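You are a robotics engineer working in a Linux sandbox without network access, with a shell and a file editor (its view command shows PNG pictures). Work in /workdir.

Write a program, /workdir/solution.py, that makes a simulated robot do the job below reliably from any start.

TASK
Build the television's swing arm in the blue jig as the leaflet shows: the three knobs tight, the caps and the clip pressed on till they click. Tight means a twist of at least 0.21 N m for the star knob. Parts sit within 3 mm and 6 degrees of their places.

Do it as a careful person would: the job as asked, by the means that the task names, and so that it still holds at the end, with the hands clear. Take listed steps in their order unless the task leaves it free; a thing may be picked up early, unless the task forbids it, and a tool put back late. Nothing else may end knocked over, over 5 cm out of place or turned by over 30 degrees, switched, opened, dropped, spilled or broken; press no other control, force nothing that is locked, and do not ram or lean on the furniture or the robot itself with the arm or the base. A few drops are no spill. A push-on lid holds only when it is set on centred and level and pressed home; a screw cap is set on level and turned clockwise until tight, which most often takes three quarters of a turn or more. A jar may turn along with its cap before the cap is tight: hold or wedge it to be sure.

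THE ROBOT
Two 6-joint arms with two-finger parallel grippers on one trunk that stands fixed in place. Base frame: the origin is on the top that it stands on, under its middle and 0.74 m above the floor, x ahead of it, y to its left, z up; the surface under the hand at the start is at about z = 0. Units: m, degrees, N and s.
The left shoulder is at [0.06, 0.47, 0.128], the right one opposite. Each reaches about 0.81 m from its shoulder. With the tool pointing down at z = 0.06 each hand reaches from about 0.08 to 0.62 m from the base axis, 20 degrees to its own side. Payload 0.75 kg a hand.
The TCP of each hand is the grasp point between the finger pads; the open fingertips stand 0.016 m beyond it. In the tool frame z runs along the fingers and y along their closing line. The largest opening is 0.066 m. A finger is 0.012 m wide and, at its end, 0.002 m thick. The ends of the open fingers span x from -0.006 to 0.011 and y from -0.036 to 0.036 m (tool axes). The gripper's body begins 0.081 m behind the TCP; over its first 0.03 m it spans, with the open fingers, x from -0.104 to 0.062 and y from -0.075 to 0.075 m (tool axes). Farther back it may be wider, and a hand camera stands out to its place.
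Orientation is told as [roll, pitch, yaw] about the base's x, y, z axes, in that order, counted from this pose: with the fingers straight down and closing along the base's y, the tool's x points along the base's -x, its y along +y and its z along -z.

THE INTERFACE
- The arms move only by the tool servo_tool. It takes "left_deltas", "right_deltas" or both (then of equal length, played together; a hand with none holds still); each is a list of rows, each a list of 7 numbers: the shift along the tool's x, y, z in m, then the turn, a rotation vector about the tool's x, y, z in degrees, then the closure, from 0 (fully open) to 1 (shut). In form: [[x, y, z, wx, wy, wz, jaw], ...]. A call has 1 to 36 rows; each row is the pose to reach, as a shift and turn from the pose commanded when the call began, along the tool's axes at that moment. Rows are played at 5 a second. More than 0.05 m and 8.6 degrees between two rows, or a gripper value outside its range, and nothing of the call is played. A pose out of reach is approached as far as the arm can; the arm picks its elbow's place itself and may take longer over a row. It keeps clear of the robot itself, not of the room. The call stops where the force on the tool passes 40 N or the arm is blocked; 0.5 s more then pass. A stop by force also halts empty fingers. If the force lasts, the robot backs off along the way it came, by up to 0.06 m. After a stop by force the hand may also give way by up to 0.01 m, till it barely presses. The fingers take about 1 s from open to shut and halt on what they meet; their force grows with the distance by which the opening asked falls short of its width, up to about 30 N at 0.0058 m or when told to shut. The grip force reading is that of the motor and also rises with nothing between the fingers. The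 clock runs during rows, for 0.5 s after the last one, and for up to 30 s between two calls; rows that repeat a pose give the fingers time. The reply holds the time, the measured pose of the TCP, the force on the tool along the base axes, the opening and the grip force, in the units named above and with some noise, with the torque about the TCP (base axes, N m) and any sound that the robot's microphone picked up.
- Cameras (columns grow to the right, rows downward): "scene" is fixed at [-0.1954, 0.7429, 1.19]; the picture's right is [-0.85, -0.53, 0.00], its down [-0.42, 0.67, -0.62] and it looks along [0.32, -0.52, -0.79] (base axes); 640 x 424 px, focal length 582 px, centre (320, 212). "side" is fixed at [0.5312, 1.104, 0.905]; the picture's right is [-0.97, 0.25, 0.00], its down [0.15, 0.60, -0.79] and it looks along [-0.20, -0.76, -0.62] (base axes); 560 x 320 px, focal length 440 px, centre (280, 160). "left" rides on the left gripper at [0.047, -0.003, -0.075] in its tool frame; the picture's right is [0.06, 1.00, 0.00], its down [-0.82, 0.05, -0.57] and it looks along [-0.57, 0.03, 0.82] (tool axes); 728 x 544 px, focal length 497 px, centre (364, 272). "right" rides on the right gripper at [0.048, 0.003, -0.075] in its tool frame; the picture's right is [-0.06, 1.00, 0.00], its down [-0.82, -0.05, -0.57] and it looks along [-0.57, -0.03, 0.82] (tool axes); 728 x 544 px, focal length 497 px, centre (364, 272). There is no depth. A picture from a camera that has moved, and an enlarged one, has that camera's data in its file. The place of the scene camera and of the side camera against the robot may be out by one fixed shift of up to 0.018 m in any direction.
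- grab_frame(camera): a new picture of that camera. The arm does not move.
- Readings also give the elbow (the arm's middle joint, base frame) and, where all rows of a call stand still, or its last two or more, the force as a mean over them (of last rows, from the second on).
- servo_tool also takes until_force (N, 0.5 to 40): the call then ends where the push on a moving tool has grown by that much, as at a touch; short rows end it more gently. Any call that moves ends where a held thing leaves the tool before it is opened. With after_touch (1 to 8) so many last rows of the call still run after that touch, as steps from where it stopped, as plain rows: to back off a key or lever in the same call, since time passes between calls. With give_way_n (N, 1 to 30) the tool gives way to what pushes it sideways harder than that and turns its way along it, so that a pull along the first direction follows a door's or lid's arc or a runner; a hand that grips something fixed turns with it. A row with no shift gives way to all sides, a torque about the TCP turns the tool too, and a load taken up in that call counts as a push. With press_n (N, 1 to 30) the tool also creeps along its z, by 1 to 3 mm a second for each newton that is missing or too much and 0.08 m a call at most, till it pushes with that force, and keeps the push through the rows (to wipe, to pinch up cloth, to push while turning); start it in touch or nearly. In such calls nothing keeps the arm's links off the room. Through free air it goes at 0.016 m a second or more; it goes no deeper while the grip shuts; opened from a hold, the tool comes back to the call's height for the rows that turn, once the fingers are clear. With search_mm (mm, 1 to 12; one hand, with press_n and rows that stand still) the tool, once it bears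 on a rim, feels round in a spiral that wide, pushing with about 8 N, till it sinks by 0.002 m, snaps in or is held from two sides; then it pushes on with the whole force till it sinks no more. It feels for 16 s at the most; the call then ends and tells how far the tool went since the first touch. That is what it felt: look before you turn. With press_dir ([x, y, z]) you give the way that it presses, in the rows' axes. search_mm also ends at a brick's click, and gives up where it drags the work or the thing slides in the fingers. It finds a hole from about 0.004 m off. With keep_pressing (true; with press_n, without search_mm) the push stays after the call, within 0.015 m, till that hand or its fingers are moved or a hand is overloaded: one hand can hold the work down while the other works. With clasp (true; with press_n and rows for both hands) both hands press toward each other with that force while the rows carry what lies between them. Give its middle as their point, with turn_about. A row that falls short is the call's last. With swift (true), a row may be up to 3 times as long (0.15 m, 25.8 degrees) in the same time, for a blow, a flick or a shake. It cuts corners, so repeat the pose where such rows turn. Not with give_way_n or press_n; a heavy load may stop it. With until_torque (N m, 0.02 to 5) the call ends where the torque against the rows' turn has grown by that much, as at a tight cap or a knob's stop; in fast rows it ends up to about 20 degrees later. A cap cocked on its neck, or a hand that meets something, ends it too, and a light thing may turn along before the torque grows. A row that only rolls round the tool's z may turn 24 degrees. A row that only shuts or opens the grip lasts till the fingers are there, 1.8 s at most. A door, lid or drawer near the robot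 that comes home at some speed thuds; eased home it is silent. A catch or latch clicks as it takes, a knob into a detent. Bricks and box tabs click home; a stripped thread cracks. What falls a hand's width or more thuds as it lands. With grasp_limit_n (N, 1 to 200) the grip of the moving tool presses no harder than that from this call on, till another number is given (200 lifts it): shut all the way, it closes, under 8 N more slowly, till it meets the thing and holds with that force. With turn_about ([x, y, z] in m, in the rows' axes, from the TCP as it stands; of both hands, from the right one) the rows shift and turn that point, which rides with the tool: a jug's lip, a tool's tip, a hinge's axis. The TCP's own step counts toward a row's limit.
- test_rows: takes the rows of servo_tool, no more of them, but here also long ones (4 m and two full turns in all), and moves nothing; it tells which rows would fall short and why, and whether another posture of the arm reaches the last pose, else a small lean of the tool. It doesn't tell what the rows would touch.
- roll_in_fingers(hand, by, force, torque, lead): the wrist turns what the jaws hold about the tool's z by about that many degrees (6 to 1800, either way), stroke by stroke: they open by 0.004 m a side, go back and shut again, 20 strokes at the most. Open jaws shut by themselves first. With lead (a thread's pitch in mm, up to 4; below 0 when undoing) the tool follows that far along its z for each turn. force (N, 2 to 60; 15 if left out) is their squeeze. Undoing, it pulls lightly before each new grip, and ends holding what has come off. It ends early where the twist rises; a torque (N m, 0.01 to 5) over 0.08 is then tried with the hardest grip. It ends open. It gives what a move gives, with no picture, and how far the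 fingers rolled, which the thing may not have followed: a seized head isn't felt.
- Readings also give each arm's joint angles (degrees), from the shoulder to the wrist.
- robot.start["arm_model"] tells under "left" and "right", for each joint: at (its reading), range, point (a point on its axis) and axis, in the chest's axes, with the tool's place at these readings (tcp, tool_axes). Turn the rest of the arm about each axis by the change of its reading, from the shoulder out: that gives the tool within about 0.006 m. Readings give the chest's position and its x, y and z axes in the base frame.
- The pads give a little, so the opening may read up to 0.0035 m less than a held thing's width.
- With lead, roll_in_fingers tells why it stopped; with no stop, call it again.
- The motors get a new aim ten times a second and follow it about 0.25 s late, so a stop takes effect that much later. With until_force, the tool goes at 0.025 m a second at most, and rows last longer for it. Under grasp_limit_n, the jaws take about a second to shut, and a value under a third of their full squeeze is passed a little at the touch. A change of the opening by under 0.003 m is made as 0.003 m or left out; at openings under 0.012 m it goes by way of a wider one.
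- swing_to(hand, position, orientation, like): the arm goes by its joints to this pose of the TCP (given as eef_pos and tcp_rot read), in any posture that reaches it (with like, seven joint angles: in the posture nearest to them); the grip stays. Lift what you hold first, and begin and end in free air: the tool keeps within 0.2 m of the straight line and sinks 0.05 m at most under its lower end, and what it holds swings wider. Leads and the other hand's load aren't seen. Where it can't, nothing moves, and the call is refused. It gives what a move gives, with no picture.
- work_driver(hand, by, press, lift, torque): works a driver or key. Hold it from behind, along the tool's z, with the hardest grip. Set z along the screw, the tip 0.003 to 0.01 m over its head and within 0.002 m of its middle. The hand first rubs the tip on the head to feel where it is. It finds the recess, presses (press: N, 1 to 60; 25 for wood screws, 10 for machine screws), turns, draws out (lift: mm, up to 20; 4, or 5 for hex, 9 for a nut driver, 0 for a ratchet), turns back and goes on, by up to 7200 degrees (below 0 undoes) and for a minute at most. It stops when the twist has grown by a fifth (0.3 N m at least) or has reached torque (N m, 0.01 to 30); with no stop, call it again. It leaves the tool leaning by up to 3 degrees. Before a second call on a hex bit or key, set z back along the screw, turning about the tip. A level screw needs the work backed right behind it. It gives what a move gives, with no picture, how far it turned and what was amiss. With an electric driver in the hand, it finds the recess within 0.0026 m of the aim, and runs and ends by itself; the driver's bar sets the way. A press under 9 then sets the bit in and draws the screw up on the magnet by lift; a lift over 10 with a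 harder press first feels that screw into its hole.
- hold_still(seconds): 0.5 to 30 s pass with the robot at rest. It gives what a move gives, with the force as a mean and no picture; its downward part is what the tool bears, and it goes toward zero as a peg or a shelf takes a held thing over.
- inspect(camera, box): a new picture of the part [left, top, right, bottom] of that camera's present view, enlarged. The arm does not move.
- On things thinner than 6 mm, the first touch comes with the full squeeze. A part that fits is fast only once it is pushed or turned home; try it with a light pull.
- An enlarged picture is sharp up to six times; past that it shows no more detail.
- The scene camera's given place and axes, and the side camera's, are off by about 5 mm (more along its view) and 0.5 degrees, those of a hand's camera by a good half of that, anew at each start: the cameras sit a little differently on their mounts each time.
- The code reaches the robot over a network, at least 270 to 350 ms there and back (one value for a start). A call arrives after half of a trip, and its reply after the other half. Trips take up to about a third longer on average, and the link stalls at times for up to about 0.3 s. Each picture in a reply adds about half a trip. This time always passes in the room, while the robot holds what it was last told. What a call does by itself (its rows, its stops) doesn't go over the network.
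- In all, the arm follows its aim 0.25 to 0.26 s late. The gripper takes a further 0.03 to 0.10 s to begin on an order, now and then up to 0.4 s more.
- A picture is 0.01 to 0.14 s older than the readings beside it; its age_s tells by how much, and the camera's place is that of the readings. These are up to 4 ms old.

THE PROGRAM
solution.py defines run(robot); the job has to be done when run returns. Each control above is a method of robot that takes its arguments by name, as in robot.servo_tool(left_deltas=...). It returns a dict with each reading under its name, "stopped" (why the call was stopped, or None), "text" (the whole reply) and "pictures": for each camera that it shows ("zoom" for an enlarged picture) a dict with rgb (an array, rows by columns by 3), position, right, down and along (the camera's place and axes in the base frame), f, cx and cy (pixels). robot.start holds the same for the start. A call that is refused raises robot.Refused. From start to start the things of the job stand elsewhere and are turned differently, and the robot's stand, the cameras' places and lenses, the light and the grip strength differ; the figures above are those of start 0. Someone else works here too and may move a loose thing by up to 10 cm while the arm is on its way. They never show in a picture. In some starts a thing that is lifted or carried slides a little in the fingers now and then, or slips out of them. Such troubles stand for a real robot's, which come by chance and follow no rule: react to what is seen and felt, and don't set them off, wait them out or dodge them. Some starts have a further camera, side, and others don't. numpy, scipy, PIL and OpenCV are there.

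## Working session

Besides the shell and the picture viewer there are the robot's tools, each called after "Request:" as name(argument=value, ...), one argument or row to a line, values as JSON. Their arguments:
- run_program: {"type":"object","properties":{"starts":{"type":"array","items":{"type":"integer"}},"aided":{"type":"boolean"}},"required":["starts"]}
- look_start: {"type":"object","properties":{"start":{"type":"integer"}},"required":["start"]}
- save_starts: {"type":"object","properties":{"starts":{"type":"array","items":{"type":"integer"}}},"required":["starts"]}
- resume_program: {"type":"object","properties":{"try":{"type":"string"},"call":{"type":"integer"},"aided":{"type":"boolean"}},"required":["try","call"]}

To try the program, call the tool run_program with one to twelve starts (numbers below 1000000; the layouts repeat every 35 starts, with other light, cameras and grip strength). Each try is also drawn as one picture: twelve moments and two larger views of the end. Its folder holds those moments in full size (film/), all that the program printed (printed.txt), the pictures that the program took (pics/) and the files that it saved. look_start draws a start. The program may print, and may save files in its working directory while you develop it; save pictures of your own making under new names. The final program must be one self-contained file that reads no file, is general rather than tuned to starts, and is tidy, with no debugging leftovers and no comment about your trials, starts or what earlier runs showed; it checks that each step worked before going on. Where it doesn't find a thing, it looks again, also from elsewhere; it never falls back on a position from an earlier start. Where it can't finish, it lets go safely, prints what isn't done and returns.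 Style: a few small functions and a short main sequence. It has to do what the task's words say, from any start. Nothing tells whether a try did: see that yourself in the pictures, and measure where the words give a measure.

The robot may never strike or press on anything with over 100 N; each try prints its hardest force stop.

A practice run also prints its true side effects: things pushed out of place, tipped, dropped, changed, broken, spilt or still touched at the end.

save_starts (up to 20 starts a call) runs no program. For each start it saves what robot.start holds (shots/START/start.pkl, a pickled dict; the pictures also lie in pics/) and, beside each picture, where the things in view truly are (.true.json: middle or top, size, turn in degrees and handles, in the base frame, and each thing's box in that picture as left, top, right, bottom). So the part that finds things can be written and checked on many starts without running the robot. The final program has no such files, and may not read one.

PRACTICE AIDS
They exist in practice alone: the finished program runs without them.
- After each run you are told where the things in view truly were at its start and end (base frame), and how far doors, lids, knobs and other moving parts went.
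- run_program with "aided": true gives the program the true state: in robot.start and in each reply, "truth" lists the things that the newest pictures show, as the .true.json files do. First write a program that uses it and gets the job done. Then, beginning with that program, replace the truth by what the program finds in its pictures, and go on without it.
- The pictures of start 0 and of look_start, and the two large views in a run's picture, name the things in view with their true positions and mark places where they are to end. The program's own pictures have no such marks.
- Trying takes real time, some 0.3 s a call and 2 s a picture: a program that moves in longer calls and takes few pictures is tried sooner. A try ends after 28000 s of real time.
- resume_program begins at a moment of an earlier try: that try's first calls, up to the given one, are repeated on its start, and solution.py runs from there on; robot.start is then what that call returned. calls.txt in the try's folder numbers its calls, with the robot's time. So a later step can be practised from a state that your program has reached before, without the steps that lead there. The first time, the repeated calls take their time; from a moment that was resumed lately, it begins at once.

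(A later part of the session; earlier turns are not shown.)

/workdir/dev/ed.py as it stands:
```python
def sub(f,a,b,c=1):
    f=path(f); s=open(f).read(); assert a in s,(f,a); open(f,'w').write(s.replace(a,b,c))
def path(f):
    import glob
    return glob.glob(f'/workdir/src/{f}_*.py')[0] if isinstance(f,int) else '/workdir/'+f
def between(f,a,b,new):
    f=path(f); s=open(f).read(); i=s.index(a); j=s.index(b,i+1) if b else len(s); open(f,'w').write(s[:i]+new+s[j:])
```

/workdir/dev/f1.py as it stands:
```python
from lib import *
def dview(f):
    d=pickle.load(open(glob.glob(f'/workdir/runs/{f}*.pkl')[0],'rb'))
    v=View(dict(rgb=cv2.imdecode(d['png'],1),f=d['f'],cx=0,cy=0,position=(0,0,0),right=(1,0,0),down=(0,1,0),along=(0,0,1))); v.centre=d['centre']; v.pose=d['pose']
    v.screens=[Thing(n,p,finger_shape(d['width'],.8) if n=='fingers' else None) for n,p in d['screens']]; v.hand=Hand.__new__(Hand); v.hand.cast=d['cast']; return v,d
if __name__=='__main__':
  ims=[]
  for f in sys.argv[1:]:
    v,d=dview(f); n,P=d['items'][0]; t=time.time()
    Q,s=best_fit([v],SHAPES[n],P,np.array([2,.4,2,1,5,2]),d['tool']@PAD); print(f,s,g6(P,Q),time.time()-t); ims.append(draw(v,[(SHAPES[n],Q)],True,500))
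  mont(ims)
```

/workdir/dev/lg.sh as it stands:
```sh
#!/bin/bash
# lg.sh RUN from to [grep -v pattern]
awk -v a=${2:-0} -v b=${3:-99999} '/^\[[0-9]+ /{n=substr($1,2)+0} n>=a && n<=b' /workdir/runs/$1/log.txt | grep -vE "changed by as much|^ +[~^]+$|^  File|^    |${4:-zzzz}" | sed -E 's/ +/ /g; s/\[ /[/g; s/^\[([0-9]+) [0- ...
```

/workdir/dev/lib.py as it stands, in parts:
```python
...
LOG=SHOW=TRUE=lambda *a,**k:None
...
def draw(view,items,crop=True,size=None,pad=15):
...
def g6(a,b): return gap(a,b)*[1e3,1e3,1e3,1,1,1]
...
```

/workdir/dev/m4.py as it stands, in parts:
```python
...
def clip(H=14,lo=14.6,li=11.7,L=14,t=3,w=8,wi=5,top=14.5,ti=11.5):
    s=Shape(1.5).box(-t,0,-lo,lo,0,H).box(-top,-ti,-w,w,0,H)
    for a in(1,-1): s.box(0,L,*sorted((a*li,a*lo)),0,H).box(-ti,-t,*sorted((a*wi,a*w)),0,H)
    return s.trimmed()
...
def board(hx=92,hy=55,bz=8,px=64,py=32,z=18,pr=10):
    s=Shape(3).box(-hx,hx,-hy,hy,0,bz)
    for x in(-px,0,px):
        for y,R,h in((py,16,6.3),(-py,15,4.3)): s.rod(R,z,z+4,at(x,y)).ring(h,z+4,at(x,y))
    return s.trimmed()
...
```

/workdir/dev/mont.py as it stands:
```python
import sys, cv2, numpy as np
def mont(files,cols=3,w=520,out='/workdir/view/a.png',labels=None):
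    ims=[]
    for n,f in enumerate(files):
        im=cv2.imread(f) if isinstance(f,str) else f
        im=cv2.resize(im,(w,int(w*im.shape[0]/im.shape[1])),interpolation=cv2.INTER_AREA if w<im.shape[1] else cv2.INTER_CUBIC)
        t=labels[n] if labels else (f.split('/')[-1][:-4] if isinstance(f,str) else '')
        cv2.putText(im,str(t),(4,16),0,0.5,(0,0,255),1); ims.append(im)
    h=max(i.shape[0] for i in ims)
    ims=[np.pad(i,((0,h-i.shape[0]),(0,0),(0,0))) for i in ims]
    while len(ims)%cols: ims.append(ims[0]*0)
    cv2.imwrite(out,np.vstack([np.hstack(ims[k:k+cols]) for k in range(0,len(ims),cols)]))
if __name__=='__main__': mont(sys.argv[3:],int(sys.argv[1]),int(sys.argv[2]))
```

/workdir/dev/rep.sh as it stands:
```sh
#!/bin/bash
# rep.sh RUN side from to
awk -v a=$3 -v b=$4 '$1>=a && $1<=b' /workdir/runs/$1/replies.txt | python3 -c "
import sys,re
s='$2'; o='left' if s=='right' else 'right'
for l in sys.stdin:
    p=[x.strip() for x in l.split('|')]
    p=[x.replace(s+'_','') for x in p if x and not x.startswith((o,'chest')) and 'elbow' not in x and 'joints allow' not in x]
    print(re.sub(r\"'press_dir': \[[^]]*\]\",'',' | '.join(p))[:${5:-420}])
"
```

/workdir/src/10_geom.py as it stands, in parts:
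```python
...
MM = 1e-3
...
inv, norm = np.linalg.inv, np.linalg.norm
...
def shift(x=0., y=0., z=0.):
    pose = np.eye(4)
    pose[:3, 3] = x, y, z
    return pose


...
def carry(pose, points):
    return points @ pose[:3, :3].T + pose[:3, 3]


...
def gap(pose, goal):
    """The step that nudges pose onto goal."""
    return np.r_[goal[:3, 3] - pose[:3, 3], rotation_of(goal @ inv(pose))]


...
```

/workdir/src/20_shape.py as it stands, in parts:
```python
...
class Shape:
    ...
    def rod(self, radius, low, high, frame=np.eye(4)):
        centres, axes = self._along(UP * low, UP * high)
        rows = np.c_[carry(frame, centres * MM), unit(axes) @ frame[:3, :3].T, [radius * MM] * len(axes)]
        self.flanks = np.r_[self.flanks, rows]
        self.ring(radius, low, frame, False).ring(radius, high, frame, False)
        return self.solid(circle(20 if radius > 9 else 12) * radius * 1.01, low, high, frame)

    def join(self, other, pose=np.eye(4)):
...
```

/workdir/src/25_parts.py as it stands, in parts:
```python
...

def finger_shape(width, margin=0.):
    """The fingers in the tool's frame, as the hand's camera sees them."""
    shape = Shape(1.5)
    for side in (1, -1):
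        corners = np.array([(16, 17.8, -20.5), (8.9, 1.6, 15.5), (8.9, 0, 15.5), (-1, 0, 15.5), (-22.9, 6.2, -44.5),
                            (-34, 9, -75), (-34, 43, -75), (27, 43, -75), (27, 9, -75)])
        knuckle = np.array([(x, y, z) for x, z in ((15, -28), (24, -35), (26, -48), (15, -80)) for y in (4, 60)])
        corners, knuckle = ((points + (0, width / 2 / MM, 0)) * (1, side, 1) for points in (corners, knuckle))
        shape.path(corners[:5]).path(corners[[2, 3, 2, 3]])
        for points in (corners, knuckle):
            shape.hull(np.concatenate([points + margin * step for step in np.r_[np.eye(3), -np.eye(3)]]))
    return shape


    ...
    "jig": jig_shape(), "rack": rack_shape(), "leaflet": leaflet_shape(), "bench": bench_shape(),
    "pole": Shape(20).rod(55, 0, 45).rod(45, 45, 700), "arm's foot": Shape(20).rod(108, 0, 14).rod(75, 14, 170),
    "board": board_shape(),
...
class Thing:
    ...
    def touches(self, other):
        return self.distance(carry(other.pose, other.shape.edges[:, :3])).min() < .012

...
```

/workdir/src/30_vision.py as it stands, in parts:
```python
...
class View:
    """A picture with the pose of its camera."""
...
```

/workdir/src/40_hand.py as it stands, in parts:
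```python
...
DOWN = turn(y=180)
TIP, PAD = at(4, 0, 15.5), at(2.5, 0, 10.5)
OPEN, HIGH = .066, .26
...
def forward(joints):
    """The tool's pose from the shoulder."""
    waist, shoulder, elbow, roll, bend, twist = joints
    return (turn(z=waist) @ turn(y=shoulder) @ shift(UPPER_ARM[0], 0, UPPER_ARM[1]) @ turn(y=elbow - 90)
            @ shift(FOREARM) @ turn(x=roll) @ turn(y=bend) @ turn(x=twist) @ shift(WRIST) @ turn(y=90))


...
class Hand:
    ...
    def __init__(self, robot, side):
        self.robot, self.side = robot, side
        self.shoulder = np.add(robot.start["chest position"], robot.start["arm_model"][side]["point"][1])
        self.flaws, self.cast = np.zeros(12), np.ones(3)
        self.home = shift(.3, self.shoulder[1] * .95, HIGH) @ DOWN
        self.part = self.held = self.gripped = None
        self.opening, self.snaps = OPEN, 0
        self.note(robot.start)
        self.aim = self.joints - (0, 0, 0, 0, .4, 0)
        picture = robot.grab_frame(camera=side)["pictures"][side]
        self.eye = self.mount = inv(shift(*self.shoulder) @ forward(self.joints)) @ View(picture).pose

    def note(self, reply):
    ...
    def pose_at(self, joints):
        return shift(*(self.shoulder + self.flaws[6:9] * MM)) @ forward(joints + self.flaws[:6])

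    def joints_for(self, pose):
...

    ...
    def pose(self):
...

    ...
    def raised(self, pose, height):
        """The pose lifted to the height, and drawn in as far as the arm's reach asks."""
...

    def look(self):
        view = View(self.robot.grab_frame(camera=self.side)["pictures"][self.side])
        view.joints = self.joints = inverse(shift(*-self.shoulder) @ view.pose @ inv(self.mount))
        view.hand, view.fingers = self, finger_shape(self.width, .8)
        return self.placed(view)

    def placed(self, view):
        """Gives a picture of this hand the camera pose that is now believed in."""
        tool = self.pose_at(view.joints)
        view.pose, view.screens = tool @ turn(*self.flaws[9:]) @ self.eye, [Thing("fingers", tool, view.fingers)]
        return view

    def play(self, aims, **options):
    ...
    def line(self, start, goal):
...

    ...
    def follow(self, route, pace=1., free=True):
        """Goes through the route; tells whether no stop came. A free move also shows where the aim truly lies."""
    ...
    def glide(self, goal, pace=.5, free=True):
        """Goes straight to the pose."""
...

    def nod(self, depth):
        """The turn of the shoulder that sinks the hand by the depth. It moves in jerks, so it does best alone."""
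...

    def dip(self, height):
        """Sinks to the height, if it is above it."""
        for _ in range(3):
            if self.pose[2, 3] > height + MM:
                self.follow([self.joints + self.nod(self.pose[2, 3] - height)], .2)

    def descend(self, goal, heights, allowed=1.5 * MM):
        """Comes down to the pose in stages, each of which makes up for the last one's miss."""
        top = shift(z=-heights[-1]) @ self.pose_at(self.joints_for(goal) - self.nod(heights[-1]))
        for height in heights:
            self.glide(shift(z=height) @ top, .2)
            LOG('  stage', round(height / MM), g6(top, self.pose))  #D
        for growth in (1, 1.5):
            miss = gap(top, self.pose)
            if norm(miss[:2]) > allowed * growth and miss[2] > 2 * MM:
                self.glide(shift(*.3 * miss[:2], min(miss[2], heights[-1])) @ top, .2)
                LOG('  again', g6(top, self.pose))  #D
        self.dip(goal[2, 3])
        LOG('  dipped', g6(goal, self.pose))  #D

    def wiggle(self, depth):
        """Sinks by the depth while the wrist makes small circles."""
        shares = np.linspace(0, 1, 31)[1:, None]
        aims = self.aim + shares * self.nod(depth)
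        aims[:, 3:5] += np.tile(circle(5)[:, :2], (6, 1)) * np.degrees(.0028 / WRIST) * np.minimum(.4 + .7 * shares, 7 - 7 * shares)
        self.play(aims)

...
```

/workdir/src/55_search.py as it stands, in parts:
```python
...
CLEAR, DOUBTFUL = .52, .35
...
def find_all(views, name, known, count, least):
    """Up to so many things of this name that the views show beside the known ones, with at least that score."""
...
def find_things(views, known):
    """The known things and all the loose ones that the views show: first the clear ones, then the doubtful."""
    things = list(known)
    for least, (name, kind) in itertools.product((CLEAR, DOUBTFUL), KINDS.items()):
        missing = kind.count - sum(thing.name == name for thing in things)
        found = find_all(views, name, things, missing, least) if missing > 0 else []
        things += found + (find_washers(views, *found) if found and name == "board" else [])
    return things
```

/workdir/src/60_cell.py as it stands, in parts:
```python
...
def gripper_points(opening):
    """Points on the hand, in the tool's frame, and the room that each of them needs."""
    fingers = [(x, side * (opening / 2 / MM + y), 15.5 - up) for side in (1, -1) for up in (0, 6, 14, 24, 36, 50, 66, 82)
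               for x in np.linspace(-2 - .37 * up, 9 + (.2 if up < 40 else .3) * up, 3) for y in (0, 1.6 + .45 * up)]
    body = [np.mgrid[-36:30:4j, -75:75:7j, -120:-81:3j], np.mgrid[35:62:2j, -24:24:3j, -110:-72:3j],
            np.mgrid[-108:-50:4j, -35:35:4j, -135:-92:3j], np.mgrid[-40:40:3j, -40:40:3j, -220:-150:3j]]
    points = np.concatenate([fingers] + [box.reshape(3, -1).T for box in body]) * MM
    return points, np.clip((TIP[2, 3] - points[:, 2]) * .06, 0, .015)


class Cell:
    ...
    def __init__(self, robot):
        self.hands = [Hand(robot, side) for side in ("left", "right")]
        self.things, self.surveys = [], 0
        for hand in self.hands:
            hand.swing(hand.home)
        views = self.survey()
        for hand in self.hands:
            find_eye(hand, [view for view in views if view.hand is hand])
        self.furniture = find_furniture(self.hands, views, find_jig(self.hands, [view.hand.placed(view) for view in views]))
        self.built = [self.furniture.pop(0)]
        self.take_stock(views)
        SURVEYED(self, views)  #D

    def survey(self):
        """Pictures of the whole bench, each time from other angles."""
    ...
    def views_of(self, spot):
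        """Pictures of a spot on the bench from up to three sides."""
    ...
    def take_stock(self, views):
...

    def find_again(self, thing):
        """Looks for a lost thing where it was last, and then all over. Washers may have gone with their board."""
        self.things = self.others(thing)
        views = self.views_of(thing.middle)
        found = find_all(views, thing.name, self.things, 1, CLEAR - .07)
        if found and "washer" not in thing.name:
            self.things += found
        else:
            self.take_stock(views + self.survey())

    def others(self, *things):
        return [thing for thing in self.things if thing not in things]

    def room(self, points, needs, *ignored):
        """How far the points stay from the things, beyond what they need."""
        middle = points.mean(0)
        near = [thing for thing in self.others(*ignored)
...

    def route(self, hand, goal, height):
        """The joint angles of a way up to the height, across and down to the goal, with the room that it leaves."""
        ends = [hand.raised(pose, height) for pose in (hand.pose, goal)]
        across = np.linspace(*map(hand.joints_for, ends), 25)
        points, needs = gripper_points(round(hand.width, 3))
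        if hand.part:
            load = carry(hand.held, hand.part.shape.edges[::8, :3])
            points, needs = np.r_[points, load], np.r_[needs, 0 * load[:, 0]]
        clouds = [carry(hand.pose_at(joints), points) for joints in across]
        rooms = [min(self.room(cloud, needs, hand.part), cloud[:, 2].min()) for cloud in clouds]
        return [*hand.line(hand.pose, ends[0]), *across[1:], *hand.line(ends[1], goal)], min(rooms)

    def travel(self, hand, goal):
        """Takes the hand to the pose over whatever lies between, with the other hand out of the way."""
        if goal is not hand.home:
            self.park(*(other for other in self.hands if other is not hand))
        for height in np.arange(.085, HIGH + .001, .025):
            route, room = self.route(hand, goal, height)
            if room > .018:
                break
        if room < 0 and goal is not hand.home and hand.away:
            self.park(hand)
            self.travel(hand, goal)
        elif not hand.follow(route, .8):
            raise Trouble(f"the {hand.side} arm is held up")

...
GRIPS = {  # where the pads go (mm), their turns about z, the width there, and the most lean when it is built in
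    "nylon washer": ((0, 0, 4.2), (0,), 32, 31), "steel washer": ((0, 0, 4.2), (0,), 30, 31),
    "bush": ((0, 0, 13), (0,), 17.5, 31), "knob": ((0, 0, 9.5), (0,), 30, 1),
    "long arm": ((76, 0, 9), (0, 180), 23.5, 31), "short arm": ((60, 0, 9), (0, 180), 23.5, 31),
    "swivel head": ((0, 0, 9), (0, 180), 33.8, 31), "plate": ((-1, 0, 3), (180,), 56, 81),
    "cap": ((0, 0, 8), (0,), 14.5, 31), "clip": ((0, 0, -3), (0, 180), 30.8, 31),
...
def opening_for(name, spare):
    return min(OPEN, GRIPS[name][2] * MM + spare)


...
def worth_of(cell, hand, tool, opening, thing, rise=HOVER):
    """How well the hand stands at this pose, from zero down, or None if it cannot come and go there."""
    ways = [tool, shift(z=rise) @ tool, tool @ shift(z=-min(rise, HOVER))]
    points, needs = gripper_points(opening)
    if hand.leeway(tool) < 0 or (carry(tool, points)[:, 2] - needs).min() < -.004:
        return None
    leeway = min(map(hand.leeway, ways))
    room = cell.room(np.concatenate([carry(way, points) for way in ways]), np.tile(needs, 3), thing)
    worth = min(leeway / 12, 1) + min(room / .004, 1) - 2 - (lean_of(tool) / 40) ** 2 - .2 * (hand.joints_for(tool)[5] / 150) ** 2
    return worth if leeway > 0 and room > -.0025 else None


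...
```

```bash
cd /workdir; dev/lg.sh 025_start2 812 822 | cut -c1-150; dev/rep.sh 025_start2 left 813 818 520 | cut -c150-; grep -n "rack" runs/025_start2/log.txt | cut -c1-120; python3 - <<'E'
import sys; sys.path.insert(0,'dev')
from f1 import *
ims=[]
for f in('800a','807a','814a'):
    v,d=dview('025_start2/dbg/'+f); ims.append(draw(v,[(t.shape,t.pose) for t in v.screens[1:] if t.name in('rack','jig')],False,600))
    print(d['tool'][:3])
mont(ims,3,600)
E
```

```text
812 step plate left -3.19 final [0.237 0.385 0.017] 40.0 [0.317 -0.06 0.12 ] 50.0 [-48.08 52.486 38.957 -49.512 91.158 -88.105]
814 a_take 0.6845 [0.2 -1.1 -1.6 0.2 0.1 -0.3]
815 stage 20 [-0.3 0.2 19.6 -0.3 -0.1 -0. ]
816 STOPPED  the force on the tool passed its limit at 43 N (the readings are from after the stop)
816 stage 5 [2.5 0.1 16.5 0.2 -0.7 0.7]
817 STOPPED  the force on the tool passed its limit at 40 N (the readings are from after the stop)
817 again [4.9 1.2 14.4 0.2 -1. 1.6]
818 again [5.6 1.6 13.2 0.2 -1.3 1.4]
819 STOPPED  the force on the tool passed its limit at 42 N (the readings are from after the stop)
821 dipped [3.6 1.5 1.8 -0.1 0.7 1.5]
822 width 0.0552 [2.9 1.5 0.9 -0.1 0.9 1.6]
 [-0.1, 0.23, -0.19] | width: 0.0636 | grasp_force: 0.0 | joint angles: [-11.5, -0.6, 0.0, 136.6, 29.2, 75.0, -146.2] | stops so far: 1, the hardest at 40 N

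: [-0.08, 0.2, -0.2] | width: 0.0636 | grasp_force: 0.1 | joint angles: [-7.0, -1.1, 0.0, 141.0, 32.8, 69.4, -147.2] | stops so far: 1, the hardest at 40 N
0.05, 0.1, -0.09] | width: 0.0636 | grasp_force: 0.1 | joint angles: [-6.9, -0.9, 0.0, 141.2, 33.2, 68.0, -147.1] | stops so far: 2, the hardest at 43 N | stopped in row 8 (left hand): the force on the tool passed its limit at 43 N (the readings are from after the stop); the commanded pose is now the measured one
[0.31, 0.11, -0.08] | width: 0.0636 | grasp_force: 0.1 | joint angles: [-7.4, -0.5, 0.0, 141.2, 33.6, 67.3, -147.3] | stops so far: 3, the hardest at 43 N | stopped in row 6 (left hand): the force on the tool passed its limit at 40 N (the readings are from after the stop); the commanded pose is now the measured one
: [0.28, 1.22, -0.44] | width: 0.0638 | grasp_force: 0.7 | joint angles: [-7.4, -0.3, 0.0, 141.2, 33.7, 67.0, -147.7] | stops so far: 3, the hardest at 43 N
4:[54 96s] rack [([0.469, 0.455, 0.011], 0.78)]
34:[133 275s] rack [([0.469, 0.455, 0.012], 0.81)]
203:[336 801s] rack [([0.469, 0.455, 0.011], 0.8)]
[[ 0.9787 -0.1098 -0.1737  0.2437]
 [-0.1124 -0.9936 -0.0051  0.3906]
 [-0.172   0.0245 -0.9848  0.0641]]
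[[ 0.4902  0.8689 -0.0693  0.2394]
 [ 0.8552 -0.4948 -0.1542  0.388 ]
 [-0.1682  0.0163 -0.9856  0.0706]]
[[ 0.3835  0.8688 -0.3131  0.2553]
 [ 0.6727 -0.4951 -0.5499  0.414 ]
 [-0.6328  0.0003 -0.7743  0.0581]]
```

View /workdir/view/a.png

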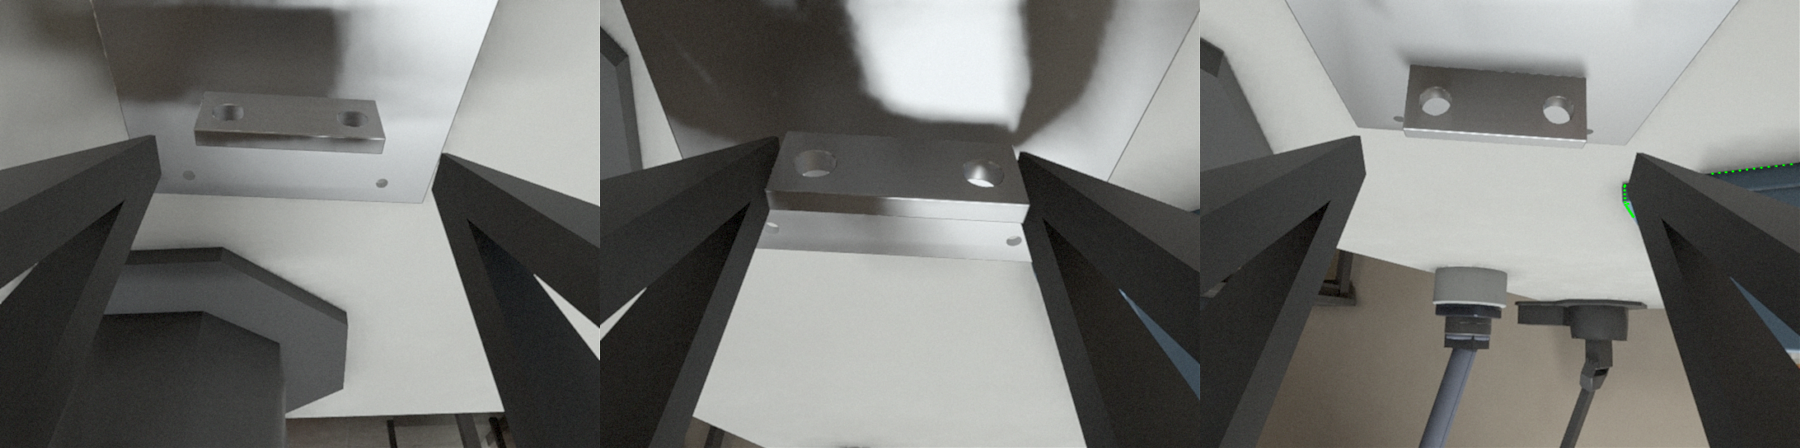

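```bash
cd /workdir/dev && cat > s2.py <<'E'
import sys,glob,re,numpy as np
J='ny1 bu1 LA st1 K1 ny2 bu2 SA st2 K2 ny3 bu3 HD st3 K3 PL c1 c2 CL END'.split(); R={}
num=lambda l:[float(x) for x in l.rsplit('[',1)[1].split(']')[0].split()]
for d in sorted(sum([glob.glob(f'/workdir/runs/{a}*') for a in sys.argv[1].split(',')],[])):
    n=0;cur=''
    for l in list(open(d+'/log.txt'))+['SAVED 0']:
        if 'SAVED' in l:
            if cur: R.setdefault(n,[]).append(d.split('start')[1]+':'+cur[:60])
            n=int(l.split('SAVED')[1].split()[0]); cur=''
        elif '_work 0.0' in l: cur+='b'
        elif 'wiggled' in l: cur+='w%.0f'%num(l)[2]
        elif ' DOWN ' in l: v=num(l); cur+='>%.0f'%v[2]+('t%.0f'%np.hypot(v[3],v[4]))*int(np.hypot(v[3],v[4])>6)
for n in sorted(R):
    if len(sys.argv)<3 or J[n] in sys.argv[2:]: print(J[n],' '.join(R[n]))
E
python3 s2.py 025
```

```text
ny1 1:w-5>0 10:w-6>1 16:w-6>0 18:w-7>9>2 2:w-5>0 29:w-4>16>1 31:w-5>-0 34:w2>5t7>5w-3>5>5w-9>6>6w-7>5>5w-5>12>0 4:w-5>1 6:w-5>1
bu1 1:w-4>0 10:w-5>1 16:w-8>2 18:w-6>0 2:w-5>-1 29:w-5>1 31:w-4>-0 34:w-5>0 4:w-5>0 6:w-4>4
LA 1:bw-4>21t10bw-4>-0 10:w-2>1 16:bw-7>-0 18:w-4>20t9w-6>-5 2:bw-5>19t9>0 29:w-4>22t10w-5>22t9>1 31:w4>0 34:w-4>22t12w-6>-2 4:bw-3>22t10bw-6>1 6:bw-3>-1
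st1 1:w-5>-1 10:w-7>0 16:w-7>1 18:w-5>5 2:w-1>14t17>13t18w-0>15>7w-6>1 29:w-5>0 31:w-2>-1 34:w2>2 4:w-4>0 6:w-3>0
K1 1:w-7>9w2>18w3>19w2>19w3>20w2>18w2>19w3>20w3>20 10:w-5>7 16:w-5>7 18:w-4>10 2:w0>10 29:w-4>8 31:w-4>6 34:w-6>7 4:w-5>8 6:w-5>6
ny2 10:w3>3 16:w-8>2 18:w-6>1t8 2:w2>4 29:w-9>2 31:w-7>14>4 34:w2>2w-6>1 4:w-4>18>4 6:w3>3
bu2 10:w-3>-0 16:w-6>3 18:w-4>15>-1 2:w-6>-1 29:w-7>-0 31:w-6>-1 34:w-4>-3 4:w0>2 6:w-6>-1
SA 16:bw-2>-1 18:bw-6>1bw-7>2bw-6>3 2:bw-4>-2 29:bw-3>1 31:bw-3>-2 34:bw-7>-2 4:bw0>2 6:bw-4>-2
st2 16:w-2>1 18:w-6>-1 2:w-6>4 29:w3>4 31:w-1>2w2>7>7w-6>6>6w-7>5>5w2>3 34:w1>2 4:w-1>2 6:w5>1
K2 16:w-6>6 18:w-7>9 2:w-4>8 29:w-5>7 31:w-7>8 34:w-6>6 4:w-6>7 6:w-4>15w-3>8
ny3 16:w-9>5>7w-7>6>5 18:w-7>20t13>12t13w-5>1t7 2:w-5>3 29:w1>28t31>28t31w-5>5>5 31:w1>6>7t6w-6>9>6w-10>8>10w-7>10w-7>4 34:w-6>4 4:w-1>5>7w-7>6>6w-4>4t8 6:w-5>6t8>4
bu3 16:w-4>11>0 18:w2>0 2:w-8>0 29:w-6>-0 31:w-5>4 34:w-6>-0
HD 16:w-7>0 18:w2>-1 2:w1>14t8w0>9>2 29:w-6>-0 31:w-0>10>0w0>8>0 34:w0>1
st3 16:w-8>3 18:w-2>3 2:w0>3 29:w-3>0 34:w-1>3
K3 18:w-8>8 2:w-3>7 29:w-3>7 34:w-7>9
PL 18:w-6>1 2:w2>6>2 29:w-1>8>6w2>4 34:w2>21w-7>8>6
c1 18:w-6>3 2:w-7>3 29:w-6>4
c2 18:w3>3 2:w-1>15t9w2>11t9>11t10w5>16t10>16t10w5>17t9w0>1 29:w1>10t26>12t24w10>29t26w8>19w-5>3
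CL 18:w-4>1 2:w-7>4 29:w-5>0
```

```bash
cd /workdir; for s in 1 18 29 34 10; do echo == $s; awk '/SAVED 2 built/{f=1} /SAVED 3 built/{f=0} f' runs/025_start$s/log.txt | awk '/final/{f=1} f' | grep -E "final|held|TRUE|work|dipped|wiggled|DOWN|sits" | sed -E 's/ +/ /g; s/\[ /[/g; s/^\[([0-9]+) [0-9]+s\]/\1/' | cut -c1-110 | sed -n '1p;3,10p'; done
```

```text
== 1
133 step long arm left -0.11 final [0.4 0.413 -0. ] 0.3749 [0.338 0.153 0.04 ] 0.0 [-55.777 26.925 84.25 -2.54
143 a_held 0.8071 [-0.6 -0.4 0.7 -0.1 0. -0.3]
143 TRUE long arm [0.289, 0.094, 0.137] -104.0 tilt 1 [0.101, 0.173] 
143 b_work 0.0 [0. 0. 0. 0. 0. -0.]
147 dipped [0.1 0.7 -1.3 -0. 0.2 -0.4]
148 wiggled [0.6 3.4 -3.9 0.8 0.3 -0.5]
152 a_held 0.6785 [0.3 0.2 -13.6 0.2 10. 0.2]
152 TRUE long arm [0.321, 0.084, 0.086] -105.0 tilt 10 [0.036, 0.135] 
152 DOWN long arm [1.4 2.1 20.9 9.4 -2.3 -0.8]
== 18
101 step long arm left -0.48 final [0.21 0.317 -0. ] 9.8795 [0.337 0.304 0.04 ] 10.0 [-36.699 5.331 117.886 -1
111 a_held 0.8386 [0.7 0.3 -0.3 -0.1 -0.9 -0.2]
111 TRUE long arm [0.354, 0.227, 0.134] -104.0 tilt 0 [0.098, 0.169] 
111 b_work 0.6986 [-0.4 1.2 0.1 0.3 -0. 0.4]
115 dipped [0.4 0.9 0.1 -0.2 -0.1 0.2]
116 wiggled [-0.9 1.2 -4.3 0.5 0.6 -0.1]
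120 a_held 0.813 [0.7 0.5 -12.8 -0.8 -8.4 -0.4]
120 TRUE long arm [0.32, 0.233, 0.085] -104.0 tilt 9 [0.036, 0.134] 
120 DOWN long arm [-1.9 0.9 20. 8.5 -0.5 0.2]
== 29
116 step long arm left -0.2 final [0.399 0.288 -0. ] 0.6631 [0.338 0.205 0.04 ] 0.0 [-52.862 18.871 97.184 0.0
126 a_held 0.8568 [-0.8 -0.1 1.9 -0.4 -1.1 0.2]
126 TRUE long arm [0.353, 0.13, 0.133] -104.0 tilt 1 [0.096, 0.169] 
126 b_work 0.6958 [-0.4 0.7 -0.3 0. 0.2 -0.8]
130 dipped [0.8 1.1 -0.2 -0.1 -0.5 -0.2]
131 wiggled [1.1 1.1 -4. 0.3 0.2 -0.3]
135 a_held 0.7606 [-1.4 0.3 -14.3 -1.3 -9.6 -0.1]
135 TRUE long arm [0.32, 0.136, 0.086] -104.0 tilt 10 [0.036, 0.135] 
135 DOWN long arm [1. 2.5 22. 9.4 -1.8 0.6]
== 34
216 step long arm left -0.18 final [0.113 0.111 -0.001] 0.2208 [0.338 0.105 0.04 ] 0.0 [-60.589 34.597 71.042 
226 a_held 0.7627 [0.2 0.1 -1.5 0.1 -1.3 -0.1]
226 TRUE long arm [0.289, 0.042, 0.136] -104.0 tilt 1 [0.099, 0.173] 
226 b_work 0.7086 [-0.1 1.5 0.1 -0.1 -0.3 0. ]
230 dipped [0.3 0.1 -0.3 -0.3 -0.2 0.1]
231 wiggled [0.5 1.2 -4.5 0.4 0. 0.3]
235 a_held 0.744 [-1.3 0.8 -15.9 -1.5 -12.5 -0.7]
235 TRUE long arm [0.321, 0.035, 0.086] -104.0 tilt 10 [0.036, 0.135] 
235 DOWN long arm [0.8 2.6 22.3 11.8 -1.8 0. ]
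== 10
177 step long arm left -0.19 final [0.325 0.325 -0.001] 0.7698 [0.339 0.206 0.04 ] 0.0 [-51.99 20.51 94.913 1.
187 a_held 0.8545 [0.5 0.2 -1.7 -0.6 -1.6 -0. ]
187 TRUE long arm [0.355, 0.131, 0.134] -104.0 tilt 2 [0.097, 0.171] 
187 b_work 0.7324 [-1.1 0.8 0. 0. 0.1 0.1]
192 dipped [-0.1 0.4 0.9 0.1 0.1 -0.1]
193 wiggled [1.5 1. -2.2 0.9 0.4 -0.3]
195 STOPPED stopped in row 10 (left hand): it sank and bears again, or is held from two sides
196 a_held 0.7917 [1.1 -0.9 -2.3 0.6 -0.2 0.5]
196 TRUE long arm [0.322, 0.138, 0.076] -104.0 tilt 0 [0.041, 0.112] 
```

```bash
cd /workdir; dev/lg.sh 025_start2 921 985 'stage|\[\]|again|eased|\[\(|pressed| down' | cut -c1-130 | head -24;  dev/lg.sh 025_start18 840 900 'stage|\[\]|again|eased|\[\(|pressed| down' | cut -c1-130 | awk '/SAVED 17/{f=1} /SAVED 18/{f=0} f'; d=runs/025_start2/dbg; python3 dev/mont.py 4 450 $(ls $d/9[2-6]*.jpg | grep -E 'work|held' | head -8)  $(ls runs/025_start18/dbg/8[2-7]*work.jpg | head -2) $(ls $d/90*work.jpg $d/10*work.jpg | head -2)
```

```text
921 SAVED 17 built
921 step cap left -1.57 final [0.463 0.007 -0.002] 29.6669 [0.305 -0.045 0.128] 30.0 [-53.82 45.693 40.272 -29.524 92.015 -95.724]
926 a_take 0.8854 [-1.8 -0.9 3.2 -0.5 -0.2 -3.2]
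929 dipped [-1.7 -0.3 -2.7 0.2 0.2 0.1]
930 width 0.0139 [-1.6 -0.4 -2.7 0.2 0.2 0.1]
933 a_held 0.8932 [-0. -0.1 -1.8 0. -5.1 -0.6]
933 b_work 0.6661 [0.1 0.2 -3.6 0.1 -0.4 -0.6]
939 dipped [0.3 -1.2 6.2 -1.3 0.4 0.4]
940 wiggled [-2.1 -3.3 -0.9 -0.5 1.4 0.2]
943 a_held 0.7796 [2.9 0.1 -7.8 -1. -8.6 -2.6]
943 DOWN cap [-2.7 -1.9 14.8 8.5 -3.7 3.6]
945 a_held 0.8703 [0.4 0. -0.6 -0.1 0.1 -0.4]
945 b_work 0.9019 [-1.4 -0.2 -0.9 0.1 -0.1 1. ]
951 dipped [-0.3 -0. 1.7 0.1 0.1 -0.2]
952 wiggled [-0.2 -0.9 2.2 -0.5 1.1 0.1]
955 a_held 0.8055 [0.7 -0.1 2.3 0.6 8.5 0.7]
955 DOWN cap [-0.7 -1.6 10.9 -4.9 7.6 -4.2]
957 a_held 0.8217 [0.2 0. -0.1 0.5 0.2 -0.3]
957 DOWN cap [-1.3 -2.2 11.2 -6.6 8. -3.5]
959 a_held 0.8239 [-1. 0.1 -2. -0.2 -8.9 -0.5]
959 b_work 0.7584 [-0.5 -2. -2.3 0.1 -0.1 1.8]
965 dipped [0.3 -0.7 4.9 -0.9 0.6 0.5]
966 wiggled [0.2 -1.2 4.9 -0.8 1.3 0.6]
969 a_held 0.7773 [2.3 -0. 1. -0.4 9. -0.2]
840 SAVED 17 built
840 step cap left -0.46 final [0.478 0.223 -0.001] 9.6727 [0.302 0.055 0.128] 10.0 [-54.75 24.667 71.448 -9.589 83.986 -90.056]
843 a_take 0.9062 [-1.5 0.7 2. -0.1 -0.3 2.9]
847 dipped [-1.7 -0.6 -2.4 0. 0.4 0.2]
848 width 0.0139 [-2.3 -0.3 -2.9 0.1 0.5 0.3]
852 a_held 0.8479 [0.5 0. 0.2 -0.3 0.2 -0.1]
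852 b_work 0.6724 [3.6 1.2 -0.3 -0. -0. -0.8]
858 dipped [0.2 -0.2 2.9 -0.5 -0.2 0.1]
859 wiggled [1.8 -1.3 3. -0.8 -0. 0.6]
861 a_held 0.6559 [-0.4 -0. -1. 0.1 -0. 0.1]
861 DOWN cap [-2.4 -2.2 3. 3.2 0.7 -0.2]
864 a_sits 0.842 [-2.1 -2.3 4.7 1.7 -1.8 -0.3]
868 dipped [0.4 0.3 0.8 -0.6 -0.2 -0.1]
869 SOUND heard: snap
870 snaps 1 [-0.4 -1.7 11.3 -9.9 8.7 -0.1]
```

View /workdir/view/a.png

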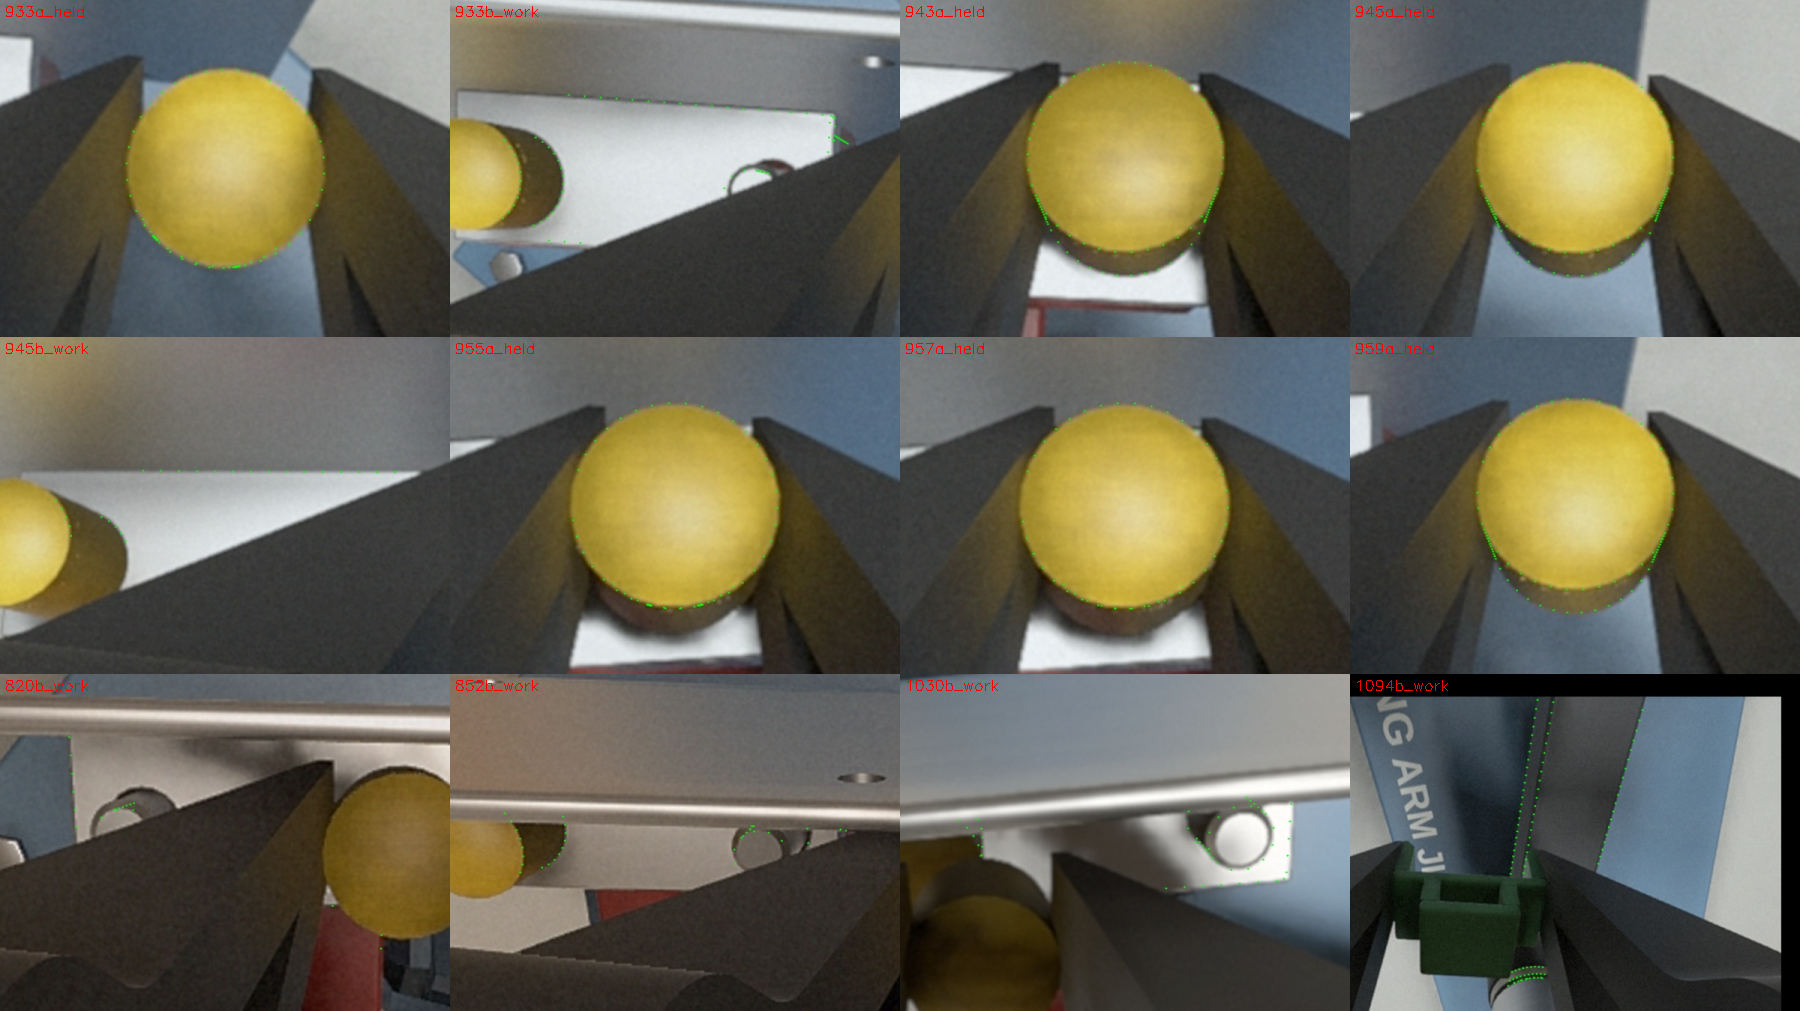

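```bash
cd /workdir && grep -h SOUND runs/025*/log.txt | sed 's/.*SOUND//' | sort | uniq -c; cat dev/ed.py dev/build.sh dev/p1.py; cp -r src /tmp/src_025; cd dev; python3 - <<'E'
from ed import *
# hand
sub(40,'''        picture = robot.grab_frame(camera=side)["pictures"][side]
        self.eye = self.mount = inv(shift(*self.shoulder) @ forward(self.joints)) @ View(picture).pose
''','''        self.first_view = View(robot.grab_frame(camera=side)["pictures"][side])
        self.eye = self.mount = inv(shift(*self.shoulder) @ forward(self.joints)) @ self.first_view.pose
''')
sub(40,'''        view.hand, view.fingers = self, finger_shape(self.width, .8)
        return self.placed(view)
''','''        view.hand, view.fingers = self, finger_shape(self.width, .8)
        return self.placed(view)

    def preview(self, pose):
        """A view that tells what would be in sight with the hand at this pose."""
        view = copy.copy(self.first_view)
        view.joints, view.fingers = self.joints_for(pose), finger_shape(self.width, 3)
        return self.placed(view)
''')
between(40,'    def dip(self','    def wiggle(','''    def dip(self, height):
        """Sinks to the height, if it is above it; tells whether no stop came."""
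        return all(self.pose[2, 3] < height + MM or self.follow([self.joints + self.nod(self.pose[2, 3] - height)], .2)
                   for _ in range(3))

    def descend(self, goal, heights, allowed=1.5 * MM):
        """Comes down to the pose in stages, each of which makes up for the last one's miss; tells whether no stop came."""
        top = shift(z=-heights[-1]) @ self.pose_at(self.joints_for(goal) - self.nod(heights[-1]))
        if not all(self.glide(shift(z=height) @ top, .2) for height in heights):
            return False
        LOG('  stage', g6(top, self.pose))  #D
        for growth in (1, 1.5):
            miss = gap(top, self.pose)
            if norm(miss[:2]) > allowed * growth and miss[2] > 2 * MM:
                self.glide(shift(*.3 * miss[:2], min(miss[2], heights[-1])) @ top, .2)
                LOG('  again', g6(top, self.pose))  #D
        return self.dip(goal[2, 3])

''')
sub(25,'def finger_shape(','@functools.lru_cache(8)\ndef finger_shape(')
sub(25,'.rod(108, 0, 14).rod(75, 14, 170)','.rod(105, 0, 125).rod(88, 125, 165)')
# cell
between(60,'    fingers = [(x, side','    body = [','''    fingers = [(x, side * (opening / 2 / MM + y), 15.5 - up) for side in (1, -1) for up in (*range(0, 60, 5), 66, 74, 82)
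               for x in np.linspace(-2 - .37 * up, 9 + (.2 if up < 42 else .3) * up, 3 - up % 2) for y in (0, 1.6 + .45 * up)]
''')
sub(60,'np.clip((TIP[2, 3] - points[:, 2]) * .06, 0, .015)','np.interp(TIP[2, 3] - points[:, 2], (0, .008, .02, .07, .25), (0, .0005, .0035, .0045, .015))')
sub(60,'self.things, self.surveys = [], 0','self.things, self.mishaps, self.surveys = [], [], 0')
between(60,'    def find_again(','    def others(','''    def find_again(self, thing):
        """Looks for a lost thing where it was last, and then all over; tells whether it has turned up.
        A washer may have gone with its board."""
        self.things = self.others(thing)
        count, views = len(self.loose(thing.name)), self.views_of(thing.middle)
        found = find_all(views, thing.name, self.things, 1, CLEAR - .07)
        if found and not any(board.touches(thing) for board in self.loose("board")):
            self.things += found
        else:
            self.take_stock(views + self.survey())
        return len(self.loose(thing.name)) > count

    def loose(self, name):
        return [thing for thing in self.others(*self.built) if thing.name == name]

''')
between(60,'    def route(','    def travel(','''    def clearance(self, hand, pose):
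        """The room that the hand and its load have at this pose."""
        points, needs = gripper_points(round(hand.width, 3))
        if hand.part:
            load = carry(hand.held, hand.part.shape.edges[::5, :3])
            points, needs = np.r_[points, load], np.r_[needs, 0 * load[:, 0]]
        return min(self.room(carry(pose, points), needs, hand.part), carry(pose, points)[:, 2].min())

    def route(self, hand, goal, height):
        """The joint angles of a way up to the height, across and down to the goal, with the room that it leaves."""
        ends = [hand.raised(pose, height) for pose in (hand.pose, goal)]
        across = np.linspace(*map(hand.joints_for, ends), 25)
        room = min(self.clearance(hand, hand.pose_at(joints)) for joints in across)
        return [*hand.line(hand.pose, ends[0]), *across[1:], *hand.line(ends[1], goal)], room

''')
sub(60,'''    return min(OPEN, GRIPS[name][2] * MM + spare)''','''    opening = GRIPS[name][2] * MM + spare
    return opening if opening < OPEN - .004 else OPEN''')
sub(60,'''    return worth if leeway > 0 and room > -.0025 else None''','''    mishaps = sum(norm(tool[:3, 3] - pose[:3, 3]) < .07 and norm(tool[:3, :3] - pose[:3, :3]) < .3 for pose in cell.mishaps)
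    return worth - .6 * mishaps if leeway > 0 and room > -.0025 else None''')
sub(55,'if missing > 0 else []','if missing > 0 and (least == CLEAR or "washer" not in name) else []')
E
```

```text
      2  heard: pop
     10  heard: snap
      1  heard: thud
def sub(f,a,b,c=1):
    f=path(f); s=open(f).read(); assert a in s,(f,a); open(f,'w').write(s.replace(a,b,c))
def path(f):
    import glob
    return glob.glob(f'/workdir/src/{f}_*.py')[0] if isinstance(f,int) else '/workdir/'+f
def between(f,a,b,new):
    f=path(f); s=open(f).read(); i=s.index(a); j=s.index(b,i+1) if b else len(s); open(f,'w').write(s[:i]+new+s[j:])
#!/bin/bash
# build.sh [extra files...]  -> solution.py (debug) ; build.sh final -> stripped
cd /workdir
if [ "$1" = final ]; then cat src/*.py | grep -v '#D$' > solution.py; else cat src/*.py dev/debug.py "$@" > solution.py; fi
python3 -c "import runpy;runpy.run_path('solution.py')"
import lib
from lib import *
def say(*a): a[0]=='step' and print(a[1],a[2][0],round(a[3],1),a[4][:1],'%d>%d'%(a[6],a[8]),*(a[7][:2]*100).astype(int) if not a[4] else '',end=' | ')
lib.LOG=say
first=int(sys.argv[1])
for run in sys.argv[2:] or RUNS:
    c=offline_cell(run); print('\n',run,end=' ')
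    for n,job in enumerate(jobs()):
        t=time.time(); goal=named(c.built,job.base).pose@job.seat; ts=[x for x in c.others(*c.built) if x.name==job.name]
        try:
          for k in range(4*(n>=first)):
            s=next_step(c,ts,goal,job.rise+.018); s.thing.move_to(s.end); ts=[s.thing]
            if s.final: break
        except (Trouble,IndexError) as e: print('FAIL',job.name,'tabdown'*bool(ts and ts[0].pose[2,0]>0),end=' ')
        if ts: ts[0].move_to(goal); c.built.append(ts[0])
        if time.time()-t>8: print('%ds'%(time.time()-t),end=' ')
```

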